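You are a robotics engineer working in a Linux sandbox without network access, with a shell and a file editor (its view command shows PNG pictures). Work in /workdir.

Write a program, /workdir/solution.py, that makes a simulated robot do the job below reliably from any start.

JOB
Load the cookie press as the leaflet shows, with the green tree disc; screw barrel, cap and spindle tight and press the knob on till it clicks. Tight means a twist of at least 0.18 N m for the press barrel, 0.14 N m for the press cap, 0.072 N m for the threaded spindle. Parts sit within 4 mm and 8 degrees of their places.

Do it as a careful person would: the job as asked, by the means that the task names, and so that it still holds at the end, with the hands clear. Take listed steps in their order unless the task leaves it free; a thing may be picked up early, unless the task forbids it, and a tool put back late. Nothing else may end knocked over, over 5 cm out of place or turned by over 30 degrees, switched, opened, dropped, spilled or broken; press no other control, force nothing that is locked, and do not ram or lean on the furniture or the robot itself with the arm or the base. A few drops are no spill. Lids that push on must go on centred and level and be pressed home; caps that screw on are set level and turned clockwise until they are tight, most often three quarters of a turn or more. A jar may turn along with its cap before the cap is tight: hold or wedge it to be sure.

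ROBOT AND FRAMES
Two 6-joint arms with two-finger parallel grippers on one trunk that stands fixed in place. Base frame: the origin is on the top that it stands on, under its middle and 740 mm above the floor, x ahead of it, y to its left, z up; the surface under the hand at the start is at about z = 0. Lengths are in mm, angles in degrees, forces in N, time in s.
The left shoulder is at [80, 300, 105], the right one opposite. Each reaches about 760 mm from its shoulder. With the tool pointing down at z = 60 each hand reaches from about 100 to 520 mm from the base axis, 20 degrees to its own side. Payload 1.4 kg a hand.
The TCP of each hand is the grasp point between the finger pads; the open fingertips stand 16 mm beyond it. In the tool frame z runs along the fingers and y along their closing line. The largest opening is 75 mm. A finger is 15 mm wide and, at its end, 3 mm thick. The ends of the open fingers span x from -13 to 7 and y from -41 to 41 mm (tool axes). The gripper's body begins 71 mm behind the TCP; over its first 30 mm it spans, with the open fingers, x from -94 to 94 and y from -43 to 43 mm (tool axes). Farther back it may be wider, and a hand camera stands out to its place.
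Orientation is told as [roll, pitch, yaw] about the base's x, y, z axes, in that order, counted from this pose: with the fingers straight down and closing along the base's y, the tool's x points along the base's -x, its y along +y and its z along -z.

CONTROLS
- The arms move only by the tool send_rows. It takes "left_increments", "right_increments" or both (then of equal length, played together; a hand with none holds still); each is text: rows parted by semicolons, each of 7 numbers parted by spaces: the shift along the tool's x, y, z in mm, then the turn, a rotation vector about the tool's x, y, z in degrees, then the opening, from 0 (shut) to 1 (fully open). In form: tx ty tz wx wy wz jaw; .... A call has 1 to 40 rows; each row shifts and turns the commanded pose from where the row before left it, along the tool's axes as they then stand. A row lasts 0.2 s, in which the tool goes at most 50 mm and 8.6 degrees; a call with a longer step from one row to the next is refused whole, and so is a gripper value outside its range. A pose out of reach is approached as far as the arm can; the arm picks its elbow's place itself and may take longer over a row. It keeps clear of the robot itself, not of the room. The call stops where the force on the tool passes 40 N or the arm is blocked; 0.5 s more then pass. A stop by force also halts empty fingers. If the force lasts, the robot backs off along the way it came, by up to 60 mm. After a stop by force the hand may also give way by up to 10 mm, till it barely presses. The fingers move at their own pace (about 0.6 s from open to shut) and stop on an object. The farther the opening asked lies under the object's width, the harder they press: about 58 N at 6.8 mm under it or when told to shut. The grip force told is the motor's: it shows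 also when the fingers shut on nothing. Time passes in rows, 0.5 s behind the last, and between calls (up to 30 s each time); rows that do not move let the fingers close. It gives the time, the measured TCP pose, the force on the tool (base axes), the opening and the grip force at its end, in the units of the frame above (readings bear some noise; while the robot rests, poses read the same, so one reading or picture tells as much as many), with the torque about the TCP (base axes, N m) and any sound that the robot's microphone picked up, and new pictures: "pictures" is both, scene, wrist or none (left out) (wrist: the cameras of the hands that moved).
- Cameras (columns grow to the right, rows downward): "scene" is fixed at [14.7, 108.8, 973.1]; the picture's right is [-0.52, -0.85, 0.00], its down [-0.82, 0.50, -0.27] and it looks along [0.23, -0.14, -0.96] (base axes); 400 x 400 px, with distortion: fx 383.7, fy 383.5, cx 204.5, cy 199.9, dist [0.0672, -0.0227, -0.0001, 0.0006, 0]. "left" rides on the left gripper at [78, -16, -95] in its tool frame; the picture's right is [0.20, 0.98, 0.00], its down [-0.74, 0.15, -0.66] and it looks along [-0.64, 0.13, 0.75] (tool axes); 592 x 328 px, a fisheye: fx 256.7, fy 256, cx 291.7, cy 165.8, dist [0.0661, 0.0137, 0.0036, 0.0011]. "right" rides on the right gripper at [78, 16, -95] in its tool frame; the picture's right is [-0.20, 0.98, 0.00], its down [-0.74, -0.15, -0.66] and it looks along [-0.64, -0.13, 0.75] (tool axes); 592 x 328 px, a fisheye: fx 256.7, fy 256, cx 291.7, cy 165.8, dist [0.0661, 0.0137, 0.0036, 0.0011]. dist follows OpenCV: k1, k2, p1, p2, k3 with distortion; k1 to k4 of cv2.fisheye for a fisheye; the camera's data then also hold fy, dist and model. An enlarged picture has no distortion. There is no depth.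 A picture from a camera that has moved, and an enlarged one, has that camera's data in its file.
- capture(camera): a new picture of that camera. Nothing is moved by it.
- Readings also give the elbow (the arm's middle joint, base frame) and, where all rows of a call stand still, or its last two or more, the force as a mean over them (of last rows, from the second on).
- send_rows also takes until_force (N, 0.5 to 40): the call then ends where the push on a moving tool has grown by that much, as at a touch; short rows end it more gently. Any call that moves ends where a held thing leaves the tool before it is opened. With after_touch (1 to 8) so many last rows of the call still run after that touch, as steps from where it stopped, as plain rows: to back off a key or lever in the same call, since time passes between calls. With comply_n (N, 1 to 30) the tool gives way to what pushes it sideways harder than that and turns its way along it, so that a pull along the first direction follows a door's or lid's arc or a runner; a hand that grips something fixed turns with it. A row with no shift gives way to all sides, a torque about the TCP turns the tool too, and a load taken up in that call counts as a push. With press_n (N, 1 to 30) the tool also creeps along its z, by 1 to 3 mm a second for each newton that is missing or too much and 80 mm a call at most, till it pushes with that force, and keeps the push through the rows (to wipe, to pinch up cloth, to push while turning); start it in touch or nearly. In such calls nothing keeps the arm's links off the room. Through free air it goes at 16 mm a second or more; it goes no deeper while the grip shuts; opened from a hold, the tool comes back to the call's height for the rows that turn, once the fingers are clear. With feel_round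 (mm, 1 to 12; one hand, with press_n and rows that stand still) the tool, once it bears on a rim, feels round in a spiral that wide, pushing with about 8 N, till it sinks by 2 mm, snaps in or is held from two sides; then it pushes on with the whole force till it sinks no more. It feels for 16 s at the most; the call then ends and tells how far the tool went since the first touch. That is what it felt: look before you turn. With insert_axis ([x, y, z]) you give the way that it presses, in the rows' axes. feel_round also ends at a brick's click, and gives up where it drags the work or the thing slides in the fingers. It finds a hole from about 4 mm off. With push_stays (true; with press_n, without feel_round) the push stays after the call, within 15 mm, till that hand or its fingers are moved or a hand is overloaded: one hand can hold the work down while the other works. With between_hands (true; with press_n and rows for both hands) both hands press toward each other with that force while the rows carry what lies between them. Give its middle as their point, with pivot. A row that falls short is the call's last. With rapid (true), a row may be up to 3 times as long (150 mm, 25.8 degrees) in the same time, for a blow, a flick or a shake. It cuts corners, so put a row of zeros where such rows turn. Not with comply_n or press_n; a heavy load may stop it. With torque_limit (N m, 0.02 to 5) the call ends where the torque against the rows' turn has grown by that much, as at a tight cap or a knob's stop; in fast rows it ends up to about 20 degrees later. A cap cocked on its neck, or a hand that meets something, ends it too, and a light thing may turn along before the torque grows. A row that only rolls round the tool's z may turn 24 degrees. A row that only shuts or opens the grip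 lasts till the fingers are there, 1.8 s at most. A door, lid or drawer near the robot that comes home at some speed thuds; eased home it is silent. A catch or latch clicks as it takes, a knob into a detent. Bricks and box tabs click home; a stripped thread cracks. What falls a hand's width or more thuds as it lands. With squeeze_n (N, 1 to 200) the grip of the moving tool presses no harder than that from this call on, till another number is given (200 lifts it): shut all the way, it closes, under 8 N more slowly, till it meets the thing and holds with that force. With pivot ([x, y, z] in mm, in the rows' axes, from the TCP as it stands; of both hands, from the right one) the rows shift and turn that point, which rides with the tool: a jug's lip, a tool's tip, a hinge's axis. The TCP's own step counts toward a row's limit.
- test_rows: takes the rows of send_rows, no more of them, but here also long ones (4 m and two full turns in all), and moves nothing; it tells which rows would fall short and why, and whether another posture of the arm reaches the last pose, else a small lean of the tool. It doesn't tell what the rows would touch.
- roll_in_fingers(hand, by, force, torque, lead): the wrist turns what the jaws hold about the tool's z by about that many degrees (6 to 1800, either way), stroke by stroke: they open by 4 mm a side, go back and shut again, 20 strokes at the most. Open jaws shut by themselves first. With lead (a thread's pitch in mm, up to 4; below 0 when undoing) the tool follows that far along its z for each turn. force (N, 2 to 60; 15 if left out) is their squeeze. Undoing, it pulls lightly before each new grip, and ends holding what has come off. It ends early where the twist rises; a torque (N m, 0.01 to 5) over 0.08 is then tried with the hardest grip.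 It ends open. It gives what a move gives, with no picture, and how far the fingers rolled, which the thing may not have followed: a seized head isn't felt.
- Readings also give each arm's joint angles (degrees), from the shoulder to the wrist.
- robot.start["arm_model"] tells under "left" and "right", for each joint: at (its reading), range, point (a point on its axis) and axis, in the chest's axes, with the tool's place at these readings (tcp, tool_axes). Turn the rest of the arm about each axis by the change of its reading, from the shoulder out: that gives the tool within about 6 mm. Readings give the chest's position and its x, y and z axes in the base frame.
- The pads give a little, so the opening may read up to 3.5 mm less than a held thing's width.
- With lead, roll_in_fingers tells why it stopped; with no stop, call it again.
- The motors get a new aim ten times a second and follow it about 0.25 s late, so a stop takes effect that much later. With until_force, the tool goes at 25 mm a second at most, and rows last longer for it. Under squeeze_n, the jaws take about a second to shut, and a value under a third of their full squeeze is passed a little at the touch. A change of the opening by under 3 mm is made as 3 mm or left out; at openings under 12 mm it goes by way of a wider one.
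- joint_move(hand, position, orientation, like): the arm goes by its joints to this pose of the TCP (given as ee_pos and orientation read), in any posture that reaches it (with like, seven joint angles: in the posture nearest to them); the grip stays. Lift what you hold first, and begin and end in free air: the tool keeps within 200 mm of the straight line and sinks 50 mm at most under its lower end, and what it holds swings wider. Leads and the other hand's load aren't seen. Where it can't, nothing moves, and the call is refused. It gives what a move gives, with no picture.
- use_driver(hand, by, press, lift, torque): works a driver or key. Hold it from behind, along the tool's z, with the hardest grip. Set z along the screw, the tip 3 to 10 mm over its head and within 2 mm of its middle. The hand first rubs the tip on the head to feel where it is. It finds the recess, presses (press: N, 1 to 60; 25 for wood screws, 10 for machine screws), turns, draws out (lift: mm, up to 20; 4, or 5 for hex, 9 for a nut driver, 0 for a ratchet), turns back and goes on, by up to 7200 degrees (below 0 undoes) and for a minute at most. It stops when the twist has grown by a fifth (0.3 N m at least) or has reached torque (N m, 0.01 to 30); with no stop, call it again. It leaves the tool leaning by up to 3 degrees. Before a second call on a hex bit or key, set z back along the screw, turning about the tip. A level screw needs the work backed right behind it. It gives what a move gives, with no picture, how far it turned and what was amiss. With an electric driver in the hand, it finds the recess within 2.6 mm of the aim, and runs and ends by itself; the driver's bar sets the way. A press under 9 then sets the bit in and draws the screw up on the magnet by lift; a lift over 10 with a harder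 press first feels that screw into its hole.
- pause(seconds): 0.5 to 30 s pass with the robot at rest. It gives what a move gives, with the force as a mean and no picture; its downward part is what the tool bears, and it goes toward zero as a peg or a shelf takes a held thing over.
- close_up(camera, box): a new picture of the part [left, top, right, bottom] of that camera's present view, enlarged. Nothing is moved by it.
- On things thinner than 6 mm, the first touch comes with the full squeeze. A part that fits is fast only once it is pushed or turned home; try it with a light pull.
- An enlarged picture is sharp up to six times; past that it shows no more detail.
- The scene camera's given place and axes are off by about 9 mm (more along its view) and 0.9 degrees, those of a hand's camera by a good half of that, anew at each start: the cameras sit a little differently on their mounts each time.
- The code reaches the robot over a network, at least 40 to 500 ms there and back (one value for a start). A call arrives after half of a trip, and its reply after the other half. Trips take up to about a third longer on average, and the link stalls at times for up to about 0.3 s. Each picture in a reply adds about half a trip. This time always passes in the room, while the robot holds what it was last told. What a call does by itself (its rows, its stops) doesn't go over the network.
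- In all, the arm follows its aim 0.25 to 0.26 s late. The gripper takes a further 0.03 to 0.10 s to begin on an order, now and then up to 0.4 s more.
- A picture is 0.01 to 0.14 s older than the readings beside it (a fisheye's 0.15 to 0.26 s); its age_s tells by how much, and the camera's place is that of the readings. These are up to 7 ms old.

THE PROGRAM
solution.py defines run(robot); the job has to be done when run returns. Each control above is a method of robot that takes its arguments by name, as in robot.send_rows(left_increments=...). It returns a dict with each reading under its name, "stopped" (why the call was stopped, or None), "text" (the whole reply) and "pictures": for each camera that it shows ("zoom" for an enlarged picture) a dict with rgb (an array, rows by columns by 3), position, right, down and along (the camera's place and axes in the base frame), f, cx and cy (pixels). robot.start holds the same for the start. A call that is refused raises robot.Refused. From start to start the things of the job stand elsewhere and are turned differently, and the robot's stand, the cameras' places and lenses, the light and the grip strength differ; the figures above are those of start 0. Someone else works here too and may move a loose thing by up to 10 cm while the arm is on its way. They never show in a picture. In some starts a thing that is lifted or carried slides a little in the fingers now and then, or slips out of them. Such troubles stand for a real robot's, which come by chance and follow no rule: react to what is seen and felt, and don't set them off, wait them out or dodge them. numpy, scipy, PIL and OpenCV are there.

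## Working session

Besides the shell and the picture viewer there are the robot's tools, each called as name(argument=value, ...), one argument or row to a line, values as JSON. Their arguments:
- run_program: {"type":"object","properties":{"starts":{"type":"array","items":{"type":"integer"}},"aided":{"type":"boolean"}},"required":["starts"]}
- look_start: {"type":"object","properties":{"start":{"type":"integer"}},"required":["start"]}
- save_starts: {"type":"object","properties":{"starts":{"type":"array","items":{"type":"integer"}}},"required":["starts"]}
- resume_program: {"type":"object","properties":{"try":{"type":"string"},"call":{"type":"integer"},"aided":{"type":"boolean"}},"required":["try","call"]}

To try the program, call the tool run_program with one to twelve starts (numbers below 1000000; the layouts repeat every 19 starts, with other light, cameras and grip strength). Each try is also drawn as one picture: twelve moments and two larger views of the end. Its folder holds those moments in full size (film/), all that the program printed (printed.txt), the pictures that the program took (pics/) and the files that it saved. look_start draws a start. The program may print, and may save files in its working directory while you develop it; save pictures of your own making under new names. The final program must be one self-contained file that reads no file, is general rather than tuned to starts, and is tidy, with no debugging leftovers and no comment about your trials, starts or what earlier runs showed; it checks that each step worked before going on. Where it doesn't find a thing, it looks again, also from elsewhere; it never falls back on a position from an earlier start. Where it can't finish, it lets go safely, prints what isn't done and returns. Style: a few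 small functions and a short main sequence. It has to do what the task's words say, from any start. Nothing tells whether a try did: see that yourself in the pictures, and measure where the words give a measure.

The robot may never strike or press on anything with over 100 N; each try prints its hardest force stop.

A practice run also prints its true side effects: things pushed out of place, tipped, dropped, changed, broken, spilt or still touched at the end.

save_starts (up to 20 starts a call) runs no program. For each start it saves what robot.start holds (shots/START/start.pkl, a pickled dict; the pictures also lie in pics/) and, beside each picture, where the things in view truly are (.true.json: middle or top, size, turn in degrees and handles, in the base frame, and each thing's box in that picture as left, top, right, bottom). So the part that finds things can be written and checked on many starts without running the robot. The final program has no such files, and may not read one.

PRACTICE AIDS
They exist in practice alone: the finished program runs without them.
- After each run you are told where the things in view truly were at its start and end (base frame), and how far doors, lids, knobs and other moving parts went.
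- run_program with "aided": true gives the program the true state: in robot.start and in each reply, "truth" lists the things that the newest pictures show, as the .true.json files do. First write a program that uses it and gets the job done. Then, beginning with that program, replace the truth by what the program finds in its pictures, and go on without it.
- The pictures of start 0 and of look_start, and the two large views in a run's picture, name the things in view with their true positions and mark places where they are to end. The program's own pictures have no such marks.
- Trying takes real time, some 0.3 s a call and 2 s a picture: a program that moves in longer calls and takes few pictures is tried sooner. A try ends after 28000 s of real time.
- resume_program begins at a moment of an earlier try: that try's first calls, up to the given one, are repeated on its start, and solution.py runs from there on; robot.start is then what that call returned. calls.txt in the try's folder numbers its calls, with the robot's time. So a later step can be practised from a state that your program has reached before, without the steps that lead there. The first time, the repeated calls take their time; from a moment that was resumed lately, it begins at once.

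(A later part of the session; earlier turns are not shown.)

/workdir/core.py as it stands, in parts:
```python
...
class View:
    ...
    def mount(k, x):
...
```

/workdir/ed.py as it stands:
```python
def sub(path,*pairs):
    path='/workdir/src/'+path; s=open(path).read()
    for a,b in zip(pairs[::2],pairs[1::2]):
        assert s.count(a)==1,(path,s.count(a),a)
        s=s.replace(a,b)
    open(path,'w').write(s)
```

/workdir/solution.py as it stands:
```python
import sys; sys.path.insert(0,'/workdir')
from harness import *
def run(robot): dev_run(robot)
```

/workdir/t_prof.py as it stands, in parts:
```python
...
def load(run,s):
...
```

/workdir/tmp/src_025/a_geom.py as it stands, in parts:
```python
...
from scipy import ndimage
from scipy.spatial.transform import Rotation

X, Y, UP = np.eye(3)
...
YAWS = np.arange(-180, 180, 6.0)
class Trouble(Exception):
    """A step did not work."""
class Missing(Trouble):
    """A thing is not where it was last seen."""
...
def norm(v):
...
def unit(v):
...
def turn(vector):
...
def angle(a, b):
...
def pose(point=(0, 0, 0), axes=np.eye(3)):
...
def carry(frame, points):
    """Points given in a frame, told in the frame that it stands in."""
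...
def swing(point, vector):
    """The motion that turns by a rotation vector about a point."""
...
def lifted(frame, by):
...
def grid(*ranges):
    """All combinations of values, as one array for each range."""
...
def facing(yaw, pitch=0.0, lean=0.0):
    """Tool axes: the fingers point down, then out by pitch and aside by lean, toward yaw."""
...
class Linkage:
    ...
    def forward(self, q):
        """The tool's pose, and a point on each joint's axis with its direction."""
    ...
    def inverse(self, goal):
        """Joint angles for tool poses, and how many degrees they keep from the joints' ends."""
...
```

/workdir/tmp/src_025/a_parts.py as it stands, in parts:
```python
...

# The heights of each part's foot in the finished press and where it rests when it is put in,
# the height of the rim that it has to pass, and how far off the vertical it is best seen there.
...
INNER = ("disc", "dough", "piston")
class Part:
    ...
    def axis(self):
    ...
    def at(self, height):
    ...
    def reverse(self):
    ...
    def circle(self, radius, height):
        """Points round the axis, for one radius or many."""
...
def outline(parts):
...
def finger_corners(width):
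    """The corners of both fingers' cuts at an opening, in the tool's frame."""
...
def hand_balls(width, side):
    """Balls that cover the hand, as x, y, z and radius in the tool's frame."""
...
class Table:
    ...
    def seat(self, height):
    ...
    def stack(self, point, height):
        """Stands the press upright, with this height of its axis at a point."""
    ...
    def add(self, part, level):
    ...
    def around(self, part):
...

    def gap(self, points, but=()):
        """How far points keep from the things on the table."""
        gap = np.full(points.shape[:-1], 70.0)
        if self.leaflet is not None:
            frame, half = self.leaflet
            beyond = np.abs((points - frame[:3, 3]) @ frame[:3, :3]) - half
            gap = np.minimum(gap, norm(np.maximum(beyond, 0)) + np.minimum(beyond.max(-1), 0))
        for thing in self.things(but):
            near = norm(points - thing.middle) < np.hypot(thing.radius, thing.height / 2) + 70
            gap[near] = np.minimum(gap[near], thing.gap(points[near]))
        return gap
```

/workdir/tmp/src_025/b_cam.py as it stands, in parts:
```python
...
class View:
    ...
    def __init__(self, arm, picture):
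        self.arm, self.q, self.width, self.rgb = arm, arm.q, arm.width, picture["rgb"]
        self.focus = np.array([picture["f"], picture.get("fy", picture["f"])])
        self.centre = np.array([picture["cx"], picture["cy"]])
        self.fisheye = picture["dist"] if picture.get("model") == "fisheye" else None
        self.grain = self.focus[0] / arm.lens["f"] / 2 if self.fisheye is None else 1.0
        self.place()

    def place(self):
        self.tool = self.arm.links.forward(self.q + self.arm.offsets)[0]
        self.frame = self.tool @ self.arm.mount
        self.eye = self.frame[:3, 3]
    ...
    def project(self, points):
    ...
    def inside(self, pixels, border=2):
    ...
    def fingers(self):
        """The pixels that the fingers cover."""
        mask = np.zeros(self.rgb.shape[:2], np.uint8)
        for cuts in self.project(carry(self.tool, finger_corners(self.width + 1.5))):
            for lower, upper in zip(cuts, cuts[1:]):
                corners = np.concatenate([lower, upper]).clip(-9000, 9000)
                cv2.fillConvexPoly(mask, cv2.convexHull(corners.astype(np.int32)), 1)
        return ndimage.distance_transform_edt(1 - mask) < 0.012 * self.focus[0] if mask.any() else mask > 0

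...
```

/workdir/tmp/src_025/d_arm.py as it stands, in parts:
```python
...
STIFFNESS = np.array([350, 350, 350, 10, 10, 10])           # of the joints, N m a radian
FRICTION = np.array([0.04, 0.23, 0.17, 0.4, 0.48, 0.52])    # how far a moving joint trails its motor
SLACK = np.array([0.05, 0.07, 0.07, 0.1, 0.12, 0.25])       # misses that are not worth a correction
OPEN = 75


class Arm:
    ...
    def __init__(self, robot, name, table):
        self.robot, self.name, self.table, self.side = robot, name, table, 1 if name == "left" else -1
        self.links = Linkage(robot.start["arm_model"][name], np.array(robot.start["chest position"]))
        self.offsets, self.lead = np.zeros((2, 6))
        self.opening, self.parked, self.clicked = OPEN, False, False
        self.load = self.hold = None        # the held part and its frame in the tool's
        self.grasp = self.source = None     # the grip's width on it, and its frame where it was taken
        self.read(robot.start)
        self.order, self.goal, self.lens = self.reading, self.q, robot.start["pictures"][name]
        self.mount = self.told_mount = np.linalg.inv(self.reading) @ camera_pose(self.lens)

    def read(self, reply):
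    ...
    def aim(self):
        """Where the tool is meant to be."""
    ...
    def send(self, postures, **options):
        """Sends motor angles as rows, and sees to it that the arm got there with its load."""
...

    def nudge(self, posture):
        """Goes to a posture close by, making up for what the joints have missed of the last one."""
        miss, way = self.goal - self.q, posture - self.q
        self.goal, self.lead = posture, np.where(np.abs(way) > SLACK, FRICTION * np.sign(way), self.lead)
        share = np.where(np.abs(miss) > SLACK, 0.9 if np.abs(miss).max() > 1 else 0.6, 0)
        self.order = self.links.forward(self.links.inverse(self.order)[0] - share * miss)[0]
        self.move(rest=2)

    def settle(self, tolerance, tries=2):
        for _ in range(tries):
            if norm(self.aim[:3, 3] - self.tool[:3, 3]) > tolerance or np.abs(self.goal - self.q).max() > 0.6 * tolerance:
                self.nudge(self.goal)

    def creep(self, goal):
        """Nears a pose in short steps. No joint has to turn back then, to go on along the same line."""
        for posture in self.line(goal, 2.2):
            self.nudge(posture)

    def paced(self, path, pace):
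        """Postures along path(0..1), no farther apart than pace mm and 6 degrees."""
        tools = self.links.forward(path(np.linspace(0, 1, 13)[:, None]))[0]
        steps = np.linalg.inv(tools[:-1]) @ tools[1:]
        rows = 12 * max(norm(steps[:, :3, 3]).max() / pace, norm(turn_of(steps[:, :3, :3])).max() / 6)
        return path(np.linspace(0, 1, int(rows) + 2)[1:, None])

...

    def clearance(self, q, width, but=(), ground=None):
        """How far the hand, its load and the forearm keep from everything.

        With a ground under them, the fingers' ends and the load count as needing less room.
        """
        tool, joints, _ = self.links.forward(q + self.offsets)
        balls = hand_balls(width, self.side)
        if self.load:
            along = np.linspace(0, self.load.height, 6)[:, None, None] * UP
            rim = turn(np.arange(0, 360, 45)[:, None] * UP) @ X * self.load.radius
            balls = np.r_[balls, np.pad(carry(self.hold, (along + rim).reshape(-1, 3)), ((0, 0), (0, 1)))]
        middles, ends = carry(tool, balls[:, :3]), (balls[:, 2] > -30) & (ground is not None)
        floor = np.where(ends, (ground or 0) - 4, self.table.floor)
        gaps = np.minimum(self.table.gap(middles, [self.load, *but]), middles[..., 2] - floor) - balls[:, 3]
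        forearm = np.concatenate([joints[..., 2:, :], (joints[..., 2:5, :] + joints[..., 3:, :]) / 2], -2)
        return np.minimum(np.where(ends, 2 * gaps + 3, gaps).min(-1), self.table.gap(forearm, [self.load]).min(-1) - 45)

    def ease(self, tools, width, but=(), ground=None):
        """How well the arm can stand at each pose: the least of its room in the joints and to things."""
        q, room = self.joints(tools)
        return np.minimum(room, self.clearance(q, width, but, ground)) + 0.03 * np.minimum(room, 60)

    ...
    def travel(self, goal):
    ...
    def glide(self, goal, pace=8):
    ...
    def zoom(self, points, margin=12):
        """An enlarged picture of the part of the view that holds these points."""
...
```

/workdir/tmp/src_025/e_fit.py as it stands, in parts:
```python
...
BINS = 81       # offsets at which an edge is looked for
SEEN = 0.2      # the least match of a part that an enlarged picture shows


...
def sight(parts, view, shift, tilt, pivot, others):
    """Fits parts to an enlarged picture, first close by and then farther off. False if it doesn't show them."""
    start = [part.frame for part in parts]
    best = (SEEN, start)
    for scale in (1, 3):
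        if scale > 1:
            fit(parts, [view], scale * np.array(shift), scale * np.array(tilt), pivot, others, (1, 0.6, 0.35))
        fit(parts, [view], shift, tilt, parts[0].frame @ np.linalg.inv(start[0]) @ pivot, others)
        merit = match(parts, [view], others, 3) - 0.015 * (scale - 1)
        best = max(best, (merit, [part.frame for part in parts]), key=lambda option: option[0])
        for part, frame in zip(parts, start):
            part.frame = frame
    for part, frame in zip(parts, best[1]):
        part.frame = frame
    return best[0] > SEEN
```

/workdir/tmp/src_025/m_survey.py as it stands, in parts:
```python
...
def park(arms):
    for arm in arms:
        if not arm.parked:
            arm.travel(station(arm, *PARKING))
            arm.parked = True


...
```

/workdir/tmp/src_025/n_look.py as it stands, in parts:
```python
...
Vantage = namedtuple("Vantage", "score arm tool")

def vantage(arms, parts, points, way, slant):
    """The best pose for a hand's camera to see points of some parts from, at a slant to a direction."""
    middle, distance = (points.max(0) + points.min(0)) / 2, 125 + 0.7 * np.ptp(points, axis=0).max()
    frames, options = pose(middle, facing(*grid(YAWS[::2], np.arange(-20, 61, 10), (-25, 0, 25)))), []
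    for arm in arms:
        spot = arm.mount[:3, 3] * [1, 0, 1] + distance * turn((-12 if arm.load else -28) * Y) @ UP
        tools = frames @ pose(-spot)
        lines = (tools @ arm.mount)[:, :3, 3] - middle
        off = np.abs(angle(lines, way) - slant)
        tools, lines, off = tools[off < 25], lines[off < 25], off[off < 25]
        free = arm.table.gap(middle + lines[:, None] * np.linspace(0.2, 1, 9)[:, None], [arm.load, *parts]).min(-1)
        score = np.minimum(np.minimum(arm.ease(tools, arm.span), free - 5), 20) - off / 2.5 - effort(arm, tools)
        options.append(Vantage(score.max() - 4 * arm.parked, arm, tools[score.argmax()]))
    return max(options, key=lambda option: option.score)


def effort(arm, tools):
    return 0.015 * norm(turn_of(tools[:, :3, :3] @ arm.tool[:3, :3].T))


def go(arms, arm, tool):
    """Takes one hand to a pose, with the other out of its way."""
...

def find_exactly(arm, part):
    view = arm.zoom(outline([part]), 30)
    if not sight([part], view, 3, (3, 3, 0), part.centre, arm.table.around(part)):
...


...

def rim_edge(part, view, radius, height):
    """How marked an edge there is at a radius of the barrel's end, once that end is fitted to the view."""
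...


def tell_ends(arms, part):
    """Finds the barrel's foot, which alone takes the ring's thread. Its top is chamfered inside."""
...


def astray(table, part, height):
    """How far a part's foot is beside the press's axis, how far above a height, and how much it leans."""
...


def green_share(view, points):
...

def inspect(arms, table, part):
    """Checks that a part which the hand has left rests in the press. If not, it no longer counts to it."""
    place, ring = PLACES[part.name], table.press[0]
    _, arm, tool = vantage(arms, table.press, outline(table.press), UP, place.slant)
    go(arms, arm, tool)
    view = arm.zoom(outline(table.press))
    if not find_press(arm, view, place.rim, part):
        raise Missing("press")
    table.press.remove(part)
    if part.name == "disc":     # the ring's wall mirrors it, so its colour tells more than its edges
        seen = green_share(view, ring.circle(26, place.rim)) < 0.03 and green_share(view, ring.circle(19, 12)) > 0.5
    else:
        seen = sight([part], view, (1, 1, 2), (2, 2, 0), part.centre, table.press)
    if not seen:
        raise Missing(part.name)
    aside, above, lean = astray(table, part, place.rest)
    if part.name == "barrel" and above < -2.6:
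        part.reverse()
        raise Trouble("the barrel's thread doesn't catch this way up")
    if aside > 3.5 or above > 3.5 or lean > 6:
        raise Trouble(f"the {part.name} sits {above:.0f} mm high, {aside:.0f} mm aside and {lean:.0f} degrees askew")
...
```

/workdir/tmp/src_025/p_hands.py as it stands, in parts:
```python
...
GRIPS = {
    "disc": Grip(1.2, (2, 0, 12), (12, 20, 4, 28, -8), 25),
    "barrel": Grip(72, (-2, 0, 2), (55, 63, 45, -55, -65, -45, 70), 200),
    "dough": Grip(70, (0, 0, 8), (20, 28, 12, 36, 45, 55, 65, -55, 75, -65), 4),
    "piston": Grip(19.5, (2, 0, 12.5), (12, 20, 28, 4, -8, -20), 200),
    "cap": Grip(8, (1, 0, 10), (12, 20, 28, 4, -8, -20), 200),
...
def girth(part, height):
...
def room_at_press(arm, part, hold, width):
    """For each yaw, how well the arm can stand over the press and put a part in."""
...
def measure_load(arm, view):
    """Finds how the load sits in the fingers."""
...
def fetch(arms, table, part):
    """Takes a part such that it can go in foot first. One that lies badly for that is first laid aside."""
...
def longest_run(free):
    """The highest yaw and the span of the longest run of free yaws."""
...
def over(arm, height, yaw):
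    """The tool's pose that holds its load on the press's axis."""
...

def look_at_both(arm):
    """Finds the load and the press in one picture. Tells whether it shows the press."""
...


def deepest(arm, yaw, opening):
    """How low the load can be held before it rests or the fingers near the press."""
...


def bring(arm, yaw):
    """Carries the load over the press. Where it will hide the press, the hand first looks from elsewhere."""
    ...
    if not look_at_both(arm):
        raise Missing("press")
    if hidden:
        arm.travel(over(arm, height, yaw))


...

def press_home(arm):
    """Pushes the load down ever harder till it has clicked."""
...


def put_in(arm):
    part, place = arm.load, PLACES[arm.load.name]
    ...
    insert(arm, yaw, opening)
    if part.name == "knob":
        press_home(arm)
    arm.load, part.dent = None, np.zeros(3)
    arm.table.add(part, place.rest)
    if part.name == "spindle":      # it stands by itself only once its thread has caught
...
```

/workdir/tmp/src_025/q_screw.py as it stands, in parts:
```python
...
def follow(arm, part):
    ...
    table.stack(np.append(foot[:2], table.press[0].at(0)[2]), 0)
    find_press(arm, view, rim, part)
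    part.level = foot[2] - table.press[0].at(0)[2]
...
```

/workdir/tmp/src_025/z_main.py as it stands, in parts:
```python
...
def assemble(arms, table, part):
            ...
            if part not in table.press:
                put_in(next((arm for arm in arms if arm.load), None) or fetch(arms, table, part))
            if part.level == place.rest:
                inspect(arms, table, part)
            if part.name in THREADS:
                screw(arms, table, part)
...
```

```bash
cd /workdir && cat ed.py; python - <<'EOF'
from ed import sub
import re
def between(f,a,b):
    s=open('/workdir/src/'+f).read(); i=s.index(a); return s[i:s.index(b,i)]
sub('a_geom.py',"from scipy.spatial.transform import Rotation\n","from scipy.spatial.distance import cdist\nfrom scipy.spatial.transform import Rotation\n")
# ---- arm
sub('d_arm.py',
"""FRICTION = np.array([0.04, 0.23, 0.17, 0.4, 0.48, 0.52])    # how far a moving joint trails its motor
SLACK = np.array([0.05, 0.07, 0.07, 0.1, 0.12, 0.25])       # misses that are not worth a correction
""","""FRICTION = np.array([0.07, 0.23, 0.19, 0.4, 0.48, 0.52])    # how far a moving joint trails its motor
WOBBLE = np.outer(np.repeat([*np.geomspace(2, 0.5, 12) * (-1) ** np.arange(12), 0], 2), FRICTION)
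""",
"""        self.grasp = self.source = None     # the grip's width on it, and its frame where it was taken
""","""        self.grasp = self.source = None     # the grip's width on it, and its frame where it was taken
        self.shun = None                    # balls round the other arm, while that is close by
""",
between('d_arm.py',"    def nudge(","    def paced("),
'''    def settle(self, tolerance, tries=2):
        """Closes in on the goal. A dying wobble leaves each joint in the middle of its friction's play."""
        for _ in range(tries):
            miss = self.goal - self.q
            if norm(self.aim[:3, 3] - self.tool[:3, 3]) < tolerance and np.abs(miss).max() < 0.6 * tolerance:
                return
            sag = miss - np.clip(miss, -np.abs(self.lead), np.abs(self.lead))
            self.order = self.links.forward(self.links.inverse(self.order)[0] - 0.7 * sag)[0]
            self.lead = np.zeros(6)
            self.send(self.goal + WOBBLE)

''',
between('d_arm.py',"    def clearance(","    def ease("),
'''    def gap(self, points, but=()):
        """How far points keep from the things on the table and from the other arm."""
        gap = self.table.gap(points, [self.load, *but])
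        if self.shun is None:
            return gap
        apart = cdist(points.reshape(-1, 3), self.shun[:, :3]) - self.shun[:, 3]
        return np.minimum(gap, apart.min(-1).reshape(gap.shape))

    def forearm(self, q):
        joints = self.links.forward(q + self.offsets)[1]
        return np.concatenate([joints[..., 2:, :], (joints[..., 2:5, :] + joints[..., 3:, :]) / 2], -2)

    def bulk(self):
        """Balls round the forearm and the hand but for its fingers' ends, with room for them to sink."""
        balls = hand_balls(self.span, self.side)
        balls = np.r_[np.c_[carry(self.tool, balls[:, :3]), balls[:, 3]][balls[:, 3] > 9],
                      np.pad(self.forearm(self.q), ((0, 0), (0, 1)), constant_values=FOREARM)]
        return np.r_[balls + [0, 0, 0, 8], balls + [0, 0, -35, 4]]

    def clearance(self, q, width, but=(), ground=None):
        """How far the hand, its load and the forearm keep from everything.

        With a ground under them, the fingers' ends and the load count as needing less room.
        """
        balls = hand_balls(width, self.side)
        if self.load:
            along = np.linspace(0, self.load.height, 6)[:, None, None] * UP
            rim = turn(np.arange(0, 360, 45)[:, None] * UP) @ X * self.load.radius
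            balls = np.r_[balls, np.pad(carry(self.hold, (along + rim).reshape(-1, 3)), ((0, 0), (0, 1)))]
        middles = carry(self.links.forward(q + self.offsets)[0], balls[:, :3])
        ends = (balls[:, 2] > -30) & (ground is not None)
        floor = np.where(ends, (ground or 0) - 4, self.table.floor)
        gaps = np.minimum(self.gap(middles, but), middles[..., 2] - floor) - balls[:, 3]
        return np.minimum(np.where(ends, 2 * gaps + 3, gaps).min(-1), self.gap(self.forearm(q)).min(-1) - FOREARM)

''',
"OPEN = 75\n","OPEN, FOREARM = 75, 45      # the widest opening, and the forearm's radius\n")
s=open('/workdir/src/d_arm.py').read().rstrip('\n')+'\n\n\n'; open('/workdir/src/d_arm.py','w').write(s)

# ---- views
sub('b_cam.py',
"""        self.place()

    def place(self):
        self.tool = self.arm.links.forward(self.q + self.arm.offsets)[0]
""","""        self.other = None       # the other arm, if its hand is in view
        self.place()

    def place(self, drift=(0, 0, 0)):
        self.__dict__.pop("fingers", None)
        self.tool = pose(drift) @ self.arm.links.forward(self.q + self.arm.offsets)[0]
""",
between('b_cam.py',"        for cuts in self.project(carry(self.tool, finger_corners","        return ndimage.distance_transform_edt(1 - mask)"),
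"""        fingers = list(carry(self.tool, finger_corners(self.width + 1.5)))
        if self.other:
            both = carry(self.other.tool, finger_corners(self.other.width))
            fingers.append(min(both, key=lambda cuts: norm(cuts[0, 0] - self.eye)))
        for cuts in self.project(np.array(fingers)):
            for lower, upper in zip(cuts, cuts[1:]):
                corners = np.concatenate([lower, upper]).clip(-9000, 9000)
                cv2.fillConvexPoly(mask, cv2.convexHull(corners.astype(np.int32)), 1)
""")
sub('a_parts.py',between('a_parts.py',"# The heights of each part's foot","INNER ="),
'''# The heights of each part's foot in the finished press and where it rests when it is put in, the
# height of the rim that it has to pass, the gap over that rim at which it is lined up, and how far
# off the vertical it is best seen in the press.
Place = namedtuple("Place", "seat rest rim hover slant")
PLACES = {
    "disc": Place(10, 10, 22, 6, 20), "barrel": Place(12.4, 17.4, 22, 5, 50), "dough": Place(12.4, 12.4, 117, 6, 20),
    "piston": Place(91.4, 91.4, 117, 7, 25), "cap": Place(106, 110.5, 117, 12, 50),
    "spindle": Place(112, 128, 132, 4, 55), "knob": Place(207.5, 209.5, 220, 6, 55),
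}
''')
sub('e_fit.py',
"""SEEN = 0.2      # the least match of a part that an enlarged picture shows
""","""# The least match of each part where an enlarged picture shows it.
SEEN = {"ring": 0.2, "disc": 0.25, "barrel": 0.2, "dough": 0.17, "piston": 0.28, "cap": 0.37, "spindle": 0.28, "knob": 0.3}
""",
"    best = (SEEN, start)\n","    best = (SEEN[parts[0].name], start)\n",
"    return best[0] > SEEN\n","    return best[1] is not start\n")

# ---- looking
sub('n_look.py',between('n_look.py',"def vantage(","def effort("),
'''def vantage(arms, parts, points, way, slant, side=None):
    """The best pose for a hand's camera to see points of some parts from, at a slant to a direction.

    With a side, it should also look along that line as seen from above.
    """
    middle, distance = (points.max(0) + points.min(0)) / 2, 125 + 0.7 * np.ptp(points, axis=0).max()
    frames, options = pose(middle, facing(*grid(YAWS[::2], np.arange(-20, 61, 10), (-25, 0, 25)))), []
    for arm, back in itertools.product(arms, (0, 45)):
        spot = arm.mount[:3, 3] * [1, 0, 1] + (distance + back) * turn((-12 if arm.load else -28) * Y) @ UP
        tools = frames @ pose(-spot)
        lines = (tools @ arm.mount)[:, :3, 3] - middle
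        off = np.abs(angle(lines, way) - slant)
        tools, lines, off = tools[off < 25], lines[off < 25], off[off < 25]
        free = arm.gap(middle + lines[:, None] * np.linspace(0.2, 1, 9)[:, None], parts).min(-1)
        score = np.minimum(np.minimum(arm.ease(tools, arm.span), free + 2), 20) - off / 2.5 - effort(arm, tools)
        if side is not None:
            score -= 25 * (1 - np.abs(unit(lines[:, :2]) @ unit(side[:2])))
        options.append(Vantage(score.max() - 4 * arm.parked - back / 15, arm, tools[score.argmax()]))
    return max(options, key=lambda option: option.score)


''',
between('n_look.py',"def find_exactly(","def rim_edge("),
'''def find_near(part, view, shift, tilt, others):
    """Fits a part to an enlarged picture as it should stand, or else leaning any way."""
    start, middle = part.frame, part.middle
    for lean in [np.zeros(3), *(20 * turn(YAWS[::10, None] * part.axis) @ start[:3, 0])]:
        part.frame = swing(middle, lean) @ start
        if sight([part], view, shift, (tilt, tilt, 0), part.centre, others):
            return
    part.frame = start
    raise Missing(part.name)


def find_exactly(arm, part):
    find_near(part, arm.zoom(outline([part]), 30), 3, 3, arm.table.around(part))


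def find_press(table, view, height, but):
    """Finds the press without one part in an enlarged picture, most exactly about a height."""
    shown = [part for part in table.press if part.name not in INNER and part is not but]
    seen = sight(shown, view, (2.5, 2.5, 1.5), (0.3, 0.3, 0), table.seat(height), [but, *table.press])
    table.stack(table.press[0].at(height), height)
    return seen


''',
between('n_look.py',"def tell_ends(","def astray("),
'''def right_way(arm, part):
    """Whether the barrel's top is where it is thought to be. That end alone is chamfered inside."""
    start, view = part.frame, arm.zoom(part.circle(part.radius, part.height))
    chamfered = rim_edge(part, view, 21.8, part.height)
    part.reverse()
    plain = rim_edge(part, view, 21, 0)
    part.frame = start
    return chamfered > plain


def tell_ends(arms, part):
    """Finds the barrel's foot, which alone takes the ring's thread."""
    foot, top = (vantage(arms, [part], part.circle(part.radius, height), way, 32)
                 for height, way in ((0, -part.axis), (part.height, part.axis)))
    if foot.score > top.score:
        top = foot
        part.reverse()
    go(arms, top.arm, top.tool)
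    find_exactly(top.arm, part)
    if not right_way(top.arm, part):
        part.reverse()


''',
between('n_look.py',"def inspect(","    table.add(part, place.rest)"),
'''def inspect(arms, table, part):
    """Checks that a part which the hand has left rests in the press. If not, it no longer counts to it."""
    place, ring = PLACES[part.name], table.press[0]
    _, arm, tool = vantage(arms, table.press, outline(table.press), UP, place.slant)
    go(arms, arm, tool)
    view = arm.zoom(outline(table.press))
    if not find_press(table, view, place.rim, part):
        raise Missing("press")
    table.press.remove(part)
    if part.name != "disc":
        find_near(part, view, (1, 1, 2), 2, table.press)
    elif green_share(view, ring.circle(26, place.rim)) > 0.03 or green_share(view, ring.circle(19, 12)) < 0.5:
        raise Missing(part.name)        # the ring's wall mirrors the disc, so its colour tells more than its edges
    aside, above, lean = astray(table, part, place.rest)
    if part.name == "barrel" and above < -2.6 and not right_way(arm, part):
        part.reverse()
        raise Trouble("the barrel is upside down")
    if aside > 4.5 or above > 4 or lean > 6:
        raise Trouble(f"the {part.name} sits {above:.0f} mm high, {aside:.0f} mm aside and {lean:.0f} degrees askew")
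''',
"    table.add(part, place.rest)","    table.add(part, part.level)")

# ---- putting in
sub('p_hands.py',between('p_hands.py',"def look_at_both(","def deepest("),
'''class Watcher:
    """The free hand, while its camera looks at the press from the side of the hand that loads it."""

    def __init__(self, arms, holder):
        self.holder, self.table, self.part = holder, holder.table, holder.load
        self.arm = next(arm for arm in arms if arm is not holder)
        self.rim, self.drift = PLACES[self.part.name].rim, np.zeros(3)      # drift: how the two arms disagree

    def __enter__(self):
        self.arm.shun = self.holder.bulk()
        parts = [self.part, *self.table.press]
        self.arm.travel(vantage([self.arm], parts, self.scene(), UP, 57, self.holder.tool[:3, 1]).tool)
        return self

    def __exit__(self, *_):
        park([self.arm])

    def scene(self):
        points = outline([self.part, *self.table.press])
        return points[np.abs(points[:, 2] - self.rim + 30) < 100]

    def side_view(self):
        """A picture, placed such that it shows the load where the holder has it."""
        part, view = self.part, self.arm.zoom(self.scene() - self.drift, 20)
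        held, view.other = part.frame, self.holder
        for shift in (4, 1):
            view.place(self.drift)
            seen = sight([part], view, shift, (1.5, 1.5, 0), held, self.table.press)
            self.drift, part.frame = self.drift + held[:3, 3] - part.at(0), held
        view.place(self.drift)
        return view if seen else None

    def look(self):
        """Finds the press as it stands to the load, and tells whether it shows.

        One camera can't tell the distance well, so the holder's tells where on the watcher's line of sight it is.
        """
        holder, table, ring = self.holder, self.table, self.table.press[0]
        own = holder.zoom(np.r_[outline([self.part]), ring.circle(32, self.rim)])
        if not measure_load(holder, own):
            raise Trouble(f"the {self.part.name} doesn't show in the fingers")
        side = self.side_view()
        seen = side is not None and find_press(table, side, self.rim, self.part)
        spot = ring.at(self.rim)
        if not find_press(table, own, self.rim, self.part):
            return seen
        if seen:
            along, ahead = unit(spot - side.eye), unit(spot - own.eye)
            square = unit(np.cross(np.cross(ahead, holder.tool[:3, 1]), ahead))
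            crossing = square @ along
            table.stack(spot + along * crossing * (square @ (ring.at(self.rim) - spot)) / (crossing ** 2 + 0.03), self.rim)
        return True


''',
between('p_hands.py',"def bring(","def press_home("),
'''def line_up(arm, watcher, yaw, level):
    """Brings the load's foot to a level on the press's axis."""
    for tolerance in (-1, 0.7, 0.7, 0.9, 1.1, 1.3, np.inf):
        if not watcher.look():
            raise Missing("press")
        aside, above, lean = astray(arm.table, arm.load, level)
        if max(aside, abs(above) / 3, lean / 2.5) < tolerance:
            return
        arm.glide(over(arm, level, yaw), 5)
        arm.settle(0, 1)


def insert(arm, watcher, yaw, opening):
    """Lowers the load into the press as far as the fingers can go with it."""
    part, place = arm.load, PLACES[arm.load.name]
    for _ in range(4):
        line_up(arm, watcher, yaw, max(place.rim + place.hover, deepest(arm, yaw, opening)))
        depth, above_rim, start = deepest(arm, yaw, opening), arm.aim, astray(arm.table, part, 0)[1]
        if depth > place.rim:
            return
        for level in sorted({max(depth, place.rim - 12), depth}, reverse=True):
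            arm.glide(lifted(above_rim, level - start), 2 if level > place.rim - 20 else 8)
            watcher.look()
            aside, above, lean = astray(arm.table, part, max(level, place.rest))
            if aside > 8 or above > 2.6 or lean > 8:
                break
        else:
            return
        arm.glide(above_rim, 4)
        if watcher.look() and astray(arm.table, part, place.rim)[1] < -1:      # a thread has caught after all
            arm.glide(lifted(above_rim, depth - start), 2)
            return
    raise Trouble(f"the {part.name} doesn't go in")


''',
between('p_hands.py',"def put_in(","    if part.name == \"knob\":"),
'''def put_in(arms, arm):
    part, place = arm.load, PLACES[arm.load.name]
    opening = girth(part, GRIPS[part.name].height) + (4 if part.name == "piston" else 12)
    room = room_at_press(arm, part, arm.hold, opening)
    yaw, span = longest_run(room > min(8, room.max() - 3)) if part.name == "spindle" else (YAWS[room.argmax()], 0)
    go(arms, arm, over(arm, place.rim + 22, yaw))
    arm.clicked = False
    with Watcher(arms, arm) as watcher:
        insert(arm, watcher, yaw, opening)
''')
sub('m_survey.py',"            arm.parked = True\n","            arm.parked, arm.shun = True, None\n")
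sub('q_screw.py',"find_press(arm, view, rim, part)","find_press(table, view, rim, part)",
"""        raise Missing("press")
    foot""","""        raise Trouble(f"the {part.name} doesn't show on the press")
    foot""")
sub('z_main.py',"""                put_in(next((arm for arm in arms if arm.load), None) or fetch(arms, table, part))
            if part.level == place.rest:
                inspect(arms, table, part)
""","""                put_in(arms, next((arm for arm in arms if arm.load), None) or fetch(arms, table, part))
            inspect(arms, table, part)
""")
EOF
sh build.sh; python -c "import core"; grep -n "def go" -A5 core.py; grep -n "def carry" -A5 core.py
```

```text
def sub(path,*pairs):
    path='/workdir/src/'+path; s=open(path).read()
    for a,b in zip(pairs[::2],pairs[1::2]):
        assert s.count(a)==1,(path,s.count(a),a)
        s=s.replace(a,b)
    open(path,'w').write(s)
1113:def go(arms, arm, tool):
1114-    """Takes one hand to a pose, with the other out of its way."""
1115-    park([other for other in arms if other is not arm])
1116-    arm.travel(tool)
1117-
1118-
68:def carry(frame, points):
69-    """Points given in a frame, told in the frame that it stands in."""
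70-    return points @ np.swapaxes(frame[..., :3, :3], -1, -2) + (
71-        frame[:3, 3] if frame.ndim == 2 else frame[..., None, :3, 3])
72-
73-
```

```bash
cd /workdir; ls; ls src; wc -l src/*.py core.py; cat build.sh; cat harness.py
```

```text
__pycache__
ba.py
build.sh
cal
core.py
dev.py
dry.py
dry2.py
ed.py
errfit.py
errfit2.py
fake.py
harness.py
kin.py
lg.sh
mont.py
off.py
pics
ref
runs
shots
solution.py
src
start0
t_abs.py
t_base.py
t_cal.py
t_calib.py
t_col.py
t_design.py
t_dir.py
t_dith.py
t_err.py
t_find.py
t_find2.py
t_hand.py
t_lay.py
t_match.py
t_plan.py
t_plan2.py
t_plan3.py
t_prof.py
t_ref.py
t_rim.py
t_rim2.py
t_rim3.py
t_rz.py
t_span.py
t_st.py
t_stiff.py
t_tips.py
t_v2.py
t_v3.py
t_view.py
tmp
vis.py
a_geom.py
a_parts.py
b_cam.py
c_calib.py
d_arm.py
e_fit.py
f_find.py
m_survey.py
n_look.py
p_hands.py
q_screw.py
z_main.py
   152 src/a_geom.py
   198 src/a_parts.py
    82 src/b_cam.py
    93 src/c_calib.py
   215 src/d_arm.py
    90 src/e_fit.py
   171 src/f_find.py
    81 src/m_survey.py
   125 src/n_look.py
   298 src/p_hands.py
    92 src/q_screw.py
    63 src/z_main.py
  1660 core.py
  3320 total
cat /workdir/src/*.py > /workdir/core.py
"""dev wrapper round core.run: logs steps, fits and truth"""
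from off import *
import builtins
def install(robot,pics=True):
    st=types.SimpleNamespace(n=0,table=None,arms=None)
    def T(n):
        t=robot.truth
        if n not in t or 'ring' not in t: return ''
        r=np.array(t['ring']['centre'],float); c=np.array(t[n]['centre'],float)
        return f"| T {c-r*[1,1,0] if norm((c-r)[:2])<30 and n!='ring' else c} t{t[n]['tilt']:.0f} y{t[n]['yaw']:.0f}"
    plain=core.sight; pm=core.match; last=[]
    def match(*a):
        m=pm(*a); last.append(round(float(m),2)); return m
    core.match=match
    def sight(parts,view,shift,tilt,pivot,others,*more):
        p=parts[0]; c0=p.middle; a0=p.axis; last.clear(); ok=plain(parts,view,shift,tilt,pivot,others,*more); st.n+=1; name=f'f{robot.n:03d}_{st.n:03d}_{p.name}'
        if pics: cv2.imwrite(name+'.jpg',draw(view,parts,others=others),[1,85])
        log('  fit',name,'' if ok else 'FAILED',last,'at',np.round(p.at(0),1),'moved',np.round(p.middle-c0,1),'tilt',round(angle(p.axis,UP),1),'by',round(angle(p.axis,a0),1),T(p.name)); return ok
    core.sight=sight
    def wrap(name,before=None,after=None):
        f=getattr(core,name)
        def g(*a,**k):
            if before: log('>>',name,robot.n,before(*a,**k))
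            r=f(*a,**k)
            if after: log('<<',name,after(r,*a,**k))
            return r
        setattr(core,name,g)
    pitch=lambda h:round(np.degrees(np.arctan2(-h[0,2],-h[2,2])))
    wrap('stance',None,lambda r,arms,p,aside:f'{r.arm.name} score {r.score:.1f} pitch {pitch(np.linalg.inv(r.tool))} aside {aside}' if r.arm else f'none score 0 pitch - aside {aside}')
    wrap('best_turner',None,lambda r,arms,p,g:f'{r[0].name} pitch {pitch(r[1])} span {core.free_turn(r[0],p,r[1])[1]}')
    wrap('vantage',None,lambda r,*a:f'{r.arm.name} score {r.score:.1f}')
    wrap('rim_edge',None,lambda r,p,v,rad,h:f'{rad} {r:.2f}')
    wrap('tell_ends',None,lambda r,a,p:f'axis {np.round(p.axis,2)} {T(p.name)}')
    wrap('lay_aside',lambda a:a.load.name)
    wrap('withdraw',lambda a:a.name)
    wrap('take',None,lambda r,a,p,**k:f'{r.name} w {r.width} {T(p.name)}')
    wrap('green_share',None,lambda r,*a:f'{r:.2f}')
    wrap('astray',None,lambda r,tb,p,h:f'{np.round(r,1)} {T(p.name)}')
    wrap('stroke',None,lambda r,arm,ax,h,s,sp,th,tw:f'{s-r:.0f} deg {np.array(tw[-6:])} F {arm.force} {T("ring")}')
    wrap('search',lambda a,t,n,k:n)
    wrap('put_in',lambda a:a.load.name)
    def chart(r,tb,views,*a):
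        pickle.dump(([freeze(v) for v in views],robot.start,tb),open(f'survey{robot.n}.pkl','wb'))
        return ' '.join(f'{n} {np.round(p.middle)} t{angle(p.axis,UP):.0f}' for n,p in tb.parts.items())
    wrap('chart',None,chart); wrap('find',None,lambda r,t,p,*a:f'{p.name} {r:.2f}')
    def begin(arms,tb,part):
        if pics: mark(robot,arms,tb,'at_'+part.name)
        return part.name.upper()+f' cpu {time.process_time():.0f}'
    wrap('assemble',begin,lambda r,a,t,p:T(p.name))
    def pr(*a): builtins.print(*a); log('!!',*a)
    core.print=pr
def mark(robot,arms,tb,name):
    keep=[(a.robot,a.reply) for a in arms]
    for a in arms: a.robot=None; a.reply=None
    pickle.dump((arms,tb,robot.n,robot.truth),open(f'{name}.pkl','wb'))
    for a,k in zip(arms,keep): a.robot,a.reply=k
def dev_run(robot):
    robot=Spy(robot); install(robot)
    try: core.run(robot)
    except Exception: log(traceback.format_exc()); print(traceback.format_exc()[-900:])
    log('END',robot.n,robot.clock,f'cpu {time.process_time():.0f}')
def dev_resume(robot,path,step,last='knob'):
    robot=Spy(robot); arms,tb,robot.n,robot.truth=pickle.load(open(f'/workdir/runs/{path}/at_{step}.pkl','rb')); install(robot)
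    for a in arms: a.robot=robot
    try:
        for n in list(PLACES)[list(PLACES).index(step):list(PLACES).index(last)+1]: core.assemble(arms,tb,tb.parts[n])
        park(arms)
    except Exception: log(traceback.format_exc()); print(traceback.format_exc()[-900:])
```

```bash
cd /workdir; cat dry.py; cat fake.py
```

```text
"""python dry.py N.. : blind dry run of core.run on detected tables"""
from off import *
import importlib, harness, dev
src=open('/workdir/fake.py').read(); exec(src[src.index('class Fake'):src.index('import off\n_resume')])
class Blind(Fake):
    width=40
    def send_rows(s,**kw):
        r=Fake.send_rows(s,**kw)
        for h in('left','right'):
            if h+'_increments' in kw:
                o=float(kw[h+'_increments'].split()[-1])*75; s.r[h+'_grip_width']=o if o>0 else s.width
        s.r['text']='snap'; return dict(s.r)
    def capture(s,camera):
        p=s.close_up(camera,[0,0,10,10])['pictures']['zoom']; return dict(pictures={camera:dict(s.start['pictures'][camera],**{k:p[k] for k in('position','right','down','along')})})
n=int(sys.argv[1]); d=f'/workdir/tmp/fake{sys.argv[2]}_start{n}'; os.makedirs(d,exist_ok=True); os.chdir(d)
f=Blind(n); cal,_=calibrated(n); det=pickle.load(open(f'/workdir/tmp/table{n}.pkl','rb'))[0]
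if n==18: ref=Table(); ref_table(n,ref); det.parts['piston']=ref.parts['piston']
def calibrate(arms,views):
    for a,c in zip(arms,cal): a.offsets,a.mount=c.offsets,c.mount; a.note(a.reading)
    log('views',len(views))
def find(table,part,views,votes): part.frame=det.parts[part.name].frame; return 1
core.calibrate=calibrate; core.find_leaflet=lambda v:det.leaflet; core.find=find; core.colour_votes=lambda *a:None; core.sight=lambda *a:True; core.rim_edge=lambda p,v,r,h:float((r==21)==bool(int(sys.argv[2]))); core.green_share=lambda v,p:float(np.ptp(p[:,0])<45)
now=[None]; asm=core.assemble
def assemble(arms,tb,p): now[:]=[p,tb]; f.width=girth(p,GRIPS[p.name].height)-1; asm(arms,tb,p)
core.assemble=assemble; core.is_tight=lambda tw,th:len(tw)>2 and now[0].at(0)[2]-now[1].press[0].at(0)[2]-PLACES[now[0].name].seat<0.3
t=time.time(); robot=Spy(f); harness.install(robot,False); core.run(robot); dev.F.flush()
L=open('log.txt').read().split('\n')
print(n,robot.n,'calls',round(f.r['clock']),'s cpu',round(time.time()-t),*[l for l in L if l.startswith('views')],*[l.split()[2][0]+l.split()[4]+'/'+l.split()[6]+'A'*(l.split()[-1]=='True') for l in L if l.startswith('<< stance')],'|',*[l.split()[2][0]+l.split()[4]+':'+l.split()[6] for l in L if l.startswith('<< best_turner')],'|',*[l.split()[2][0]+l.split()[4] for l in L if l.startswith('<< vantage')])
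"""python fake.py START : dry run of solution.py on an ideal blind robot"""
import sys,os,runpy; sys.path.insert(0,'/workdir')
from off import *
class Fake:
    class Refused(Exception): pass
    def __init__(s,n):
        s.cmd={}; s.vs,s.start=pickle.load(open(f'/workdir/cal/{n}.pkl','rb')); s.start['truth']=json.load(open(f'/workdir/shots/{n%19}/pics/000_scene.true.json'))['things']; s.r=dict(s.start); s.r['stopped']=None; s.r['text']=''
    def send_rows(s,**kw):
        for h in ('left','right'):
            if h+'_increments' not in kw: continue
            if h not in s.cmd:
                T=pose(s.r[h+'_ee_pos'],Rotation.from_euler('xyz',s.r[h+'_orientation'],degrees=True).as_matrix()@HANGING)
                K=Linkage(s.start['arm_model'][h],np.array(s.start['chest position'])); s.cmd[h]=[T,K,K.inverse(T)[0]]
            T,K,q=s.cmd[h]; Ts=[]
            rows=np.array([r.split() for r in kw[h+'_increments'].split(';')],float); assert len(rows)<=40
            for r in rows:
                assert norm(r[:3])<=50 and norm(r[3:6])<=8.6 and 0<=r[6]<=1,r
                T=T@pose(r[:3],turn(r[3:6])); Ts.append(T)
            for c,room in zip(*K.inverse(np.array(Ts))):
                assert room>0,room
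                q=np.clip(q,c-FRICTION,c+FRICTION)
            s.cmd[h]=[T,K,q]; T=K.forward(q)[0]
            s.r[h+'_ee_pos']=np.round(T[:3,3],2).tolist(); s.r[h+'_orientation']=np.round(Rotation.from_matrix(T[:3,:3]@HANGING).as_euler('xyz',degrees=True),2).tolist()
            s.r[h+'_grip_width']=max(75*r[6],20); s.r['clock']+=0.2*len(rows)+0.7
        return dict(s.r)
    def capture(s,camera): return dict(s.r)
    def pause(s,seconds): return dict(s.r)
    def close_up(s,camera,box):
        assert 0<=box[0]<box[2]<=592 and 0<=box[1]<box[3]<=328,box
        def rd(r): return pose(r[camera+'_ee_pos'],Rotation.from_euler('xyz',r[camera+'_orientation'],degrees=True).as_matrix()@HANGING)
        C=rd(s.r)@np.linalg.inv(rd(s.start))@camera_pose(s.start['pictures'][camera])
        return dict(s.r,pictures={'zoom':dict(rgb=np.zeros((592,592,3),np.uint8),f=900,cx=296,cy=296,position=C[:3,3],right=C[:3,0],down=C[:3,1],along=C[:3,2])})
import off
_resume=off.resume
def resume(robot,path):
    r,arms,tb=_resume(robot,path)
    for a in arms: robot.cmd[a.name]=[a.order,a.links,a.q]; robot.r[a.name+'_ee_pos']=a.reading[:3,3].tolist(); robot.r[a.name+'_orientation']=Rotation.from_matrix(a.reading[:3,:3]@HANGING).as_euler('xyz',degrees=True).tolist()
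    return r,arms,tb
off.resume=resume
n=int(sys.argv[1]); d=f'/workdir/tmp/fake_start{n}'; os.makedirs(d,exist_ok=True); os.chdir(d)
t=time.time(); f=Fake(n); runpy.run_path('/workdir/solution.py')['run'](f); print('sim',f.r['clock'],'cpu',time.time()-t)
```

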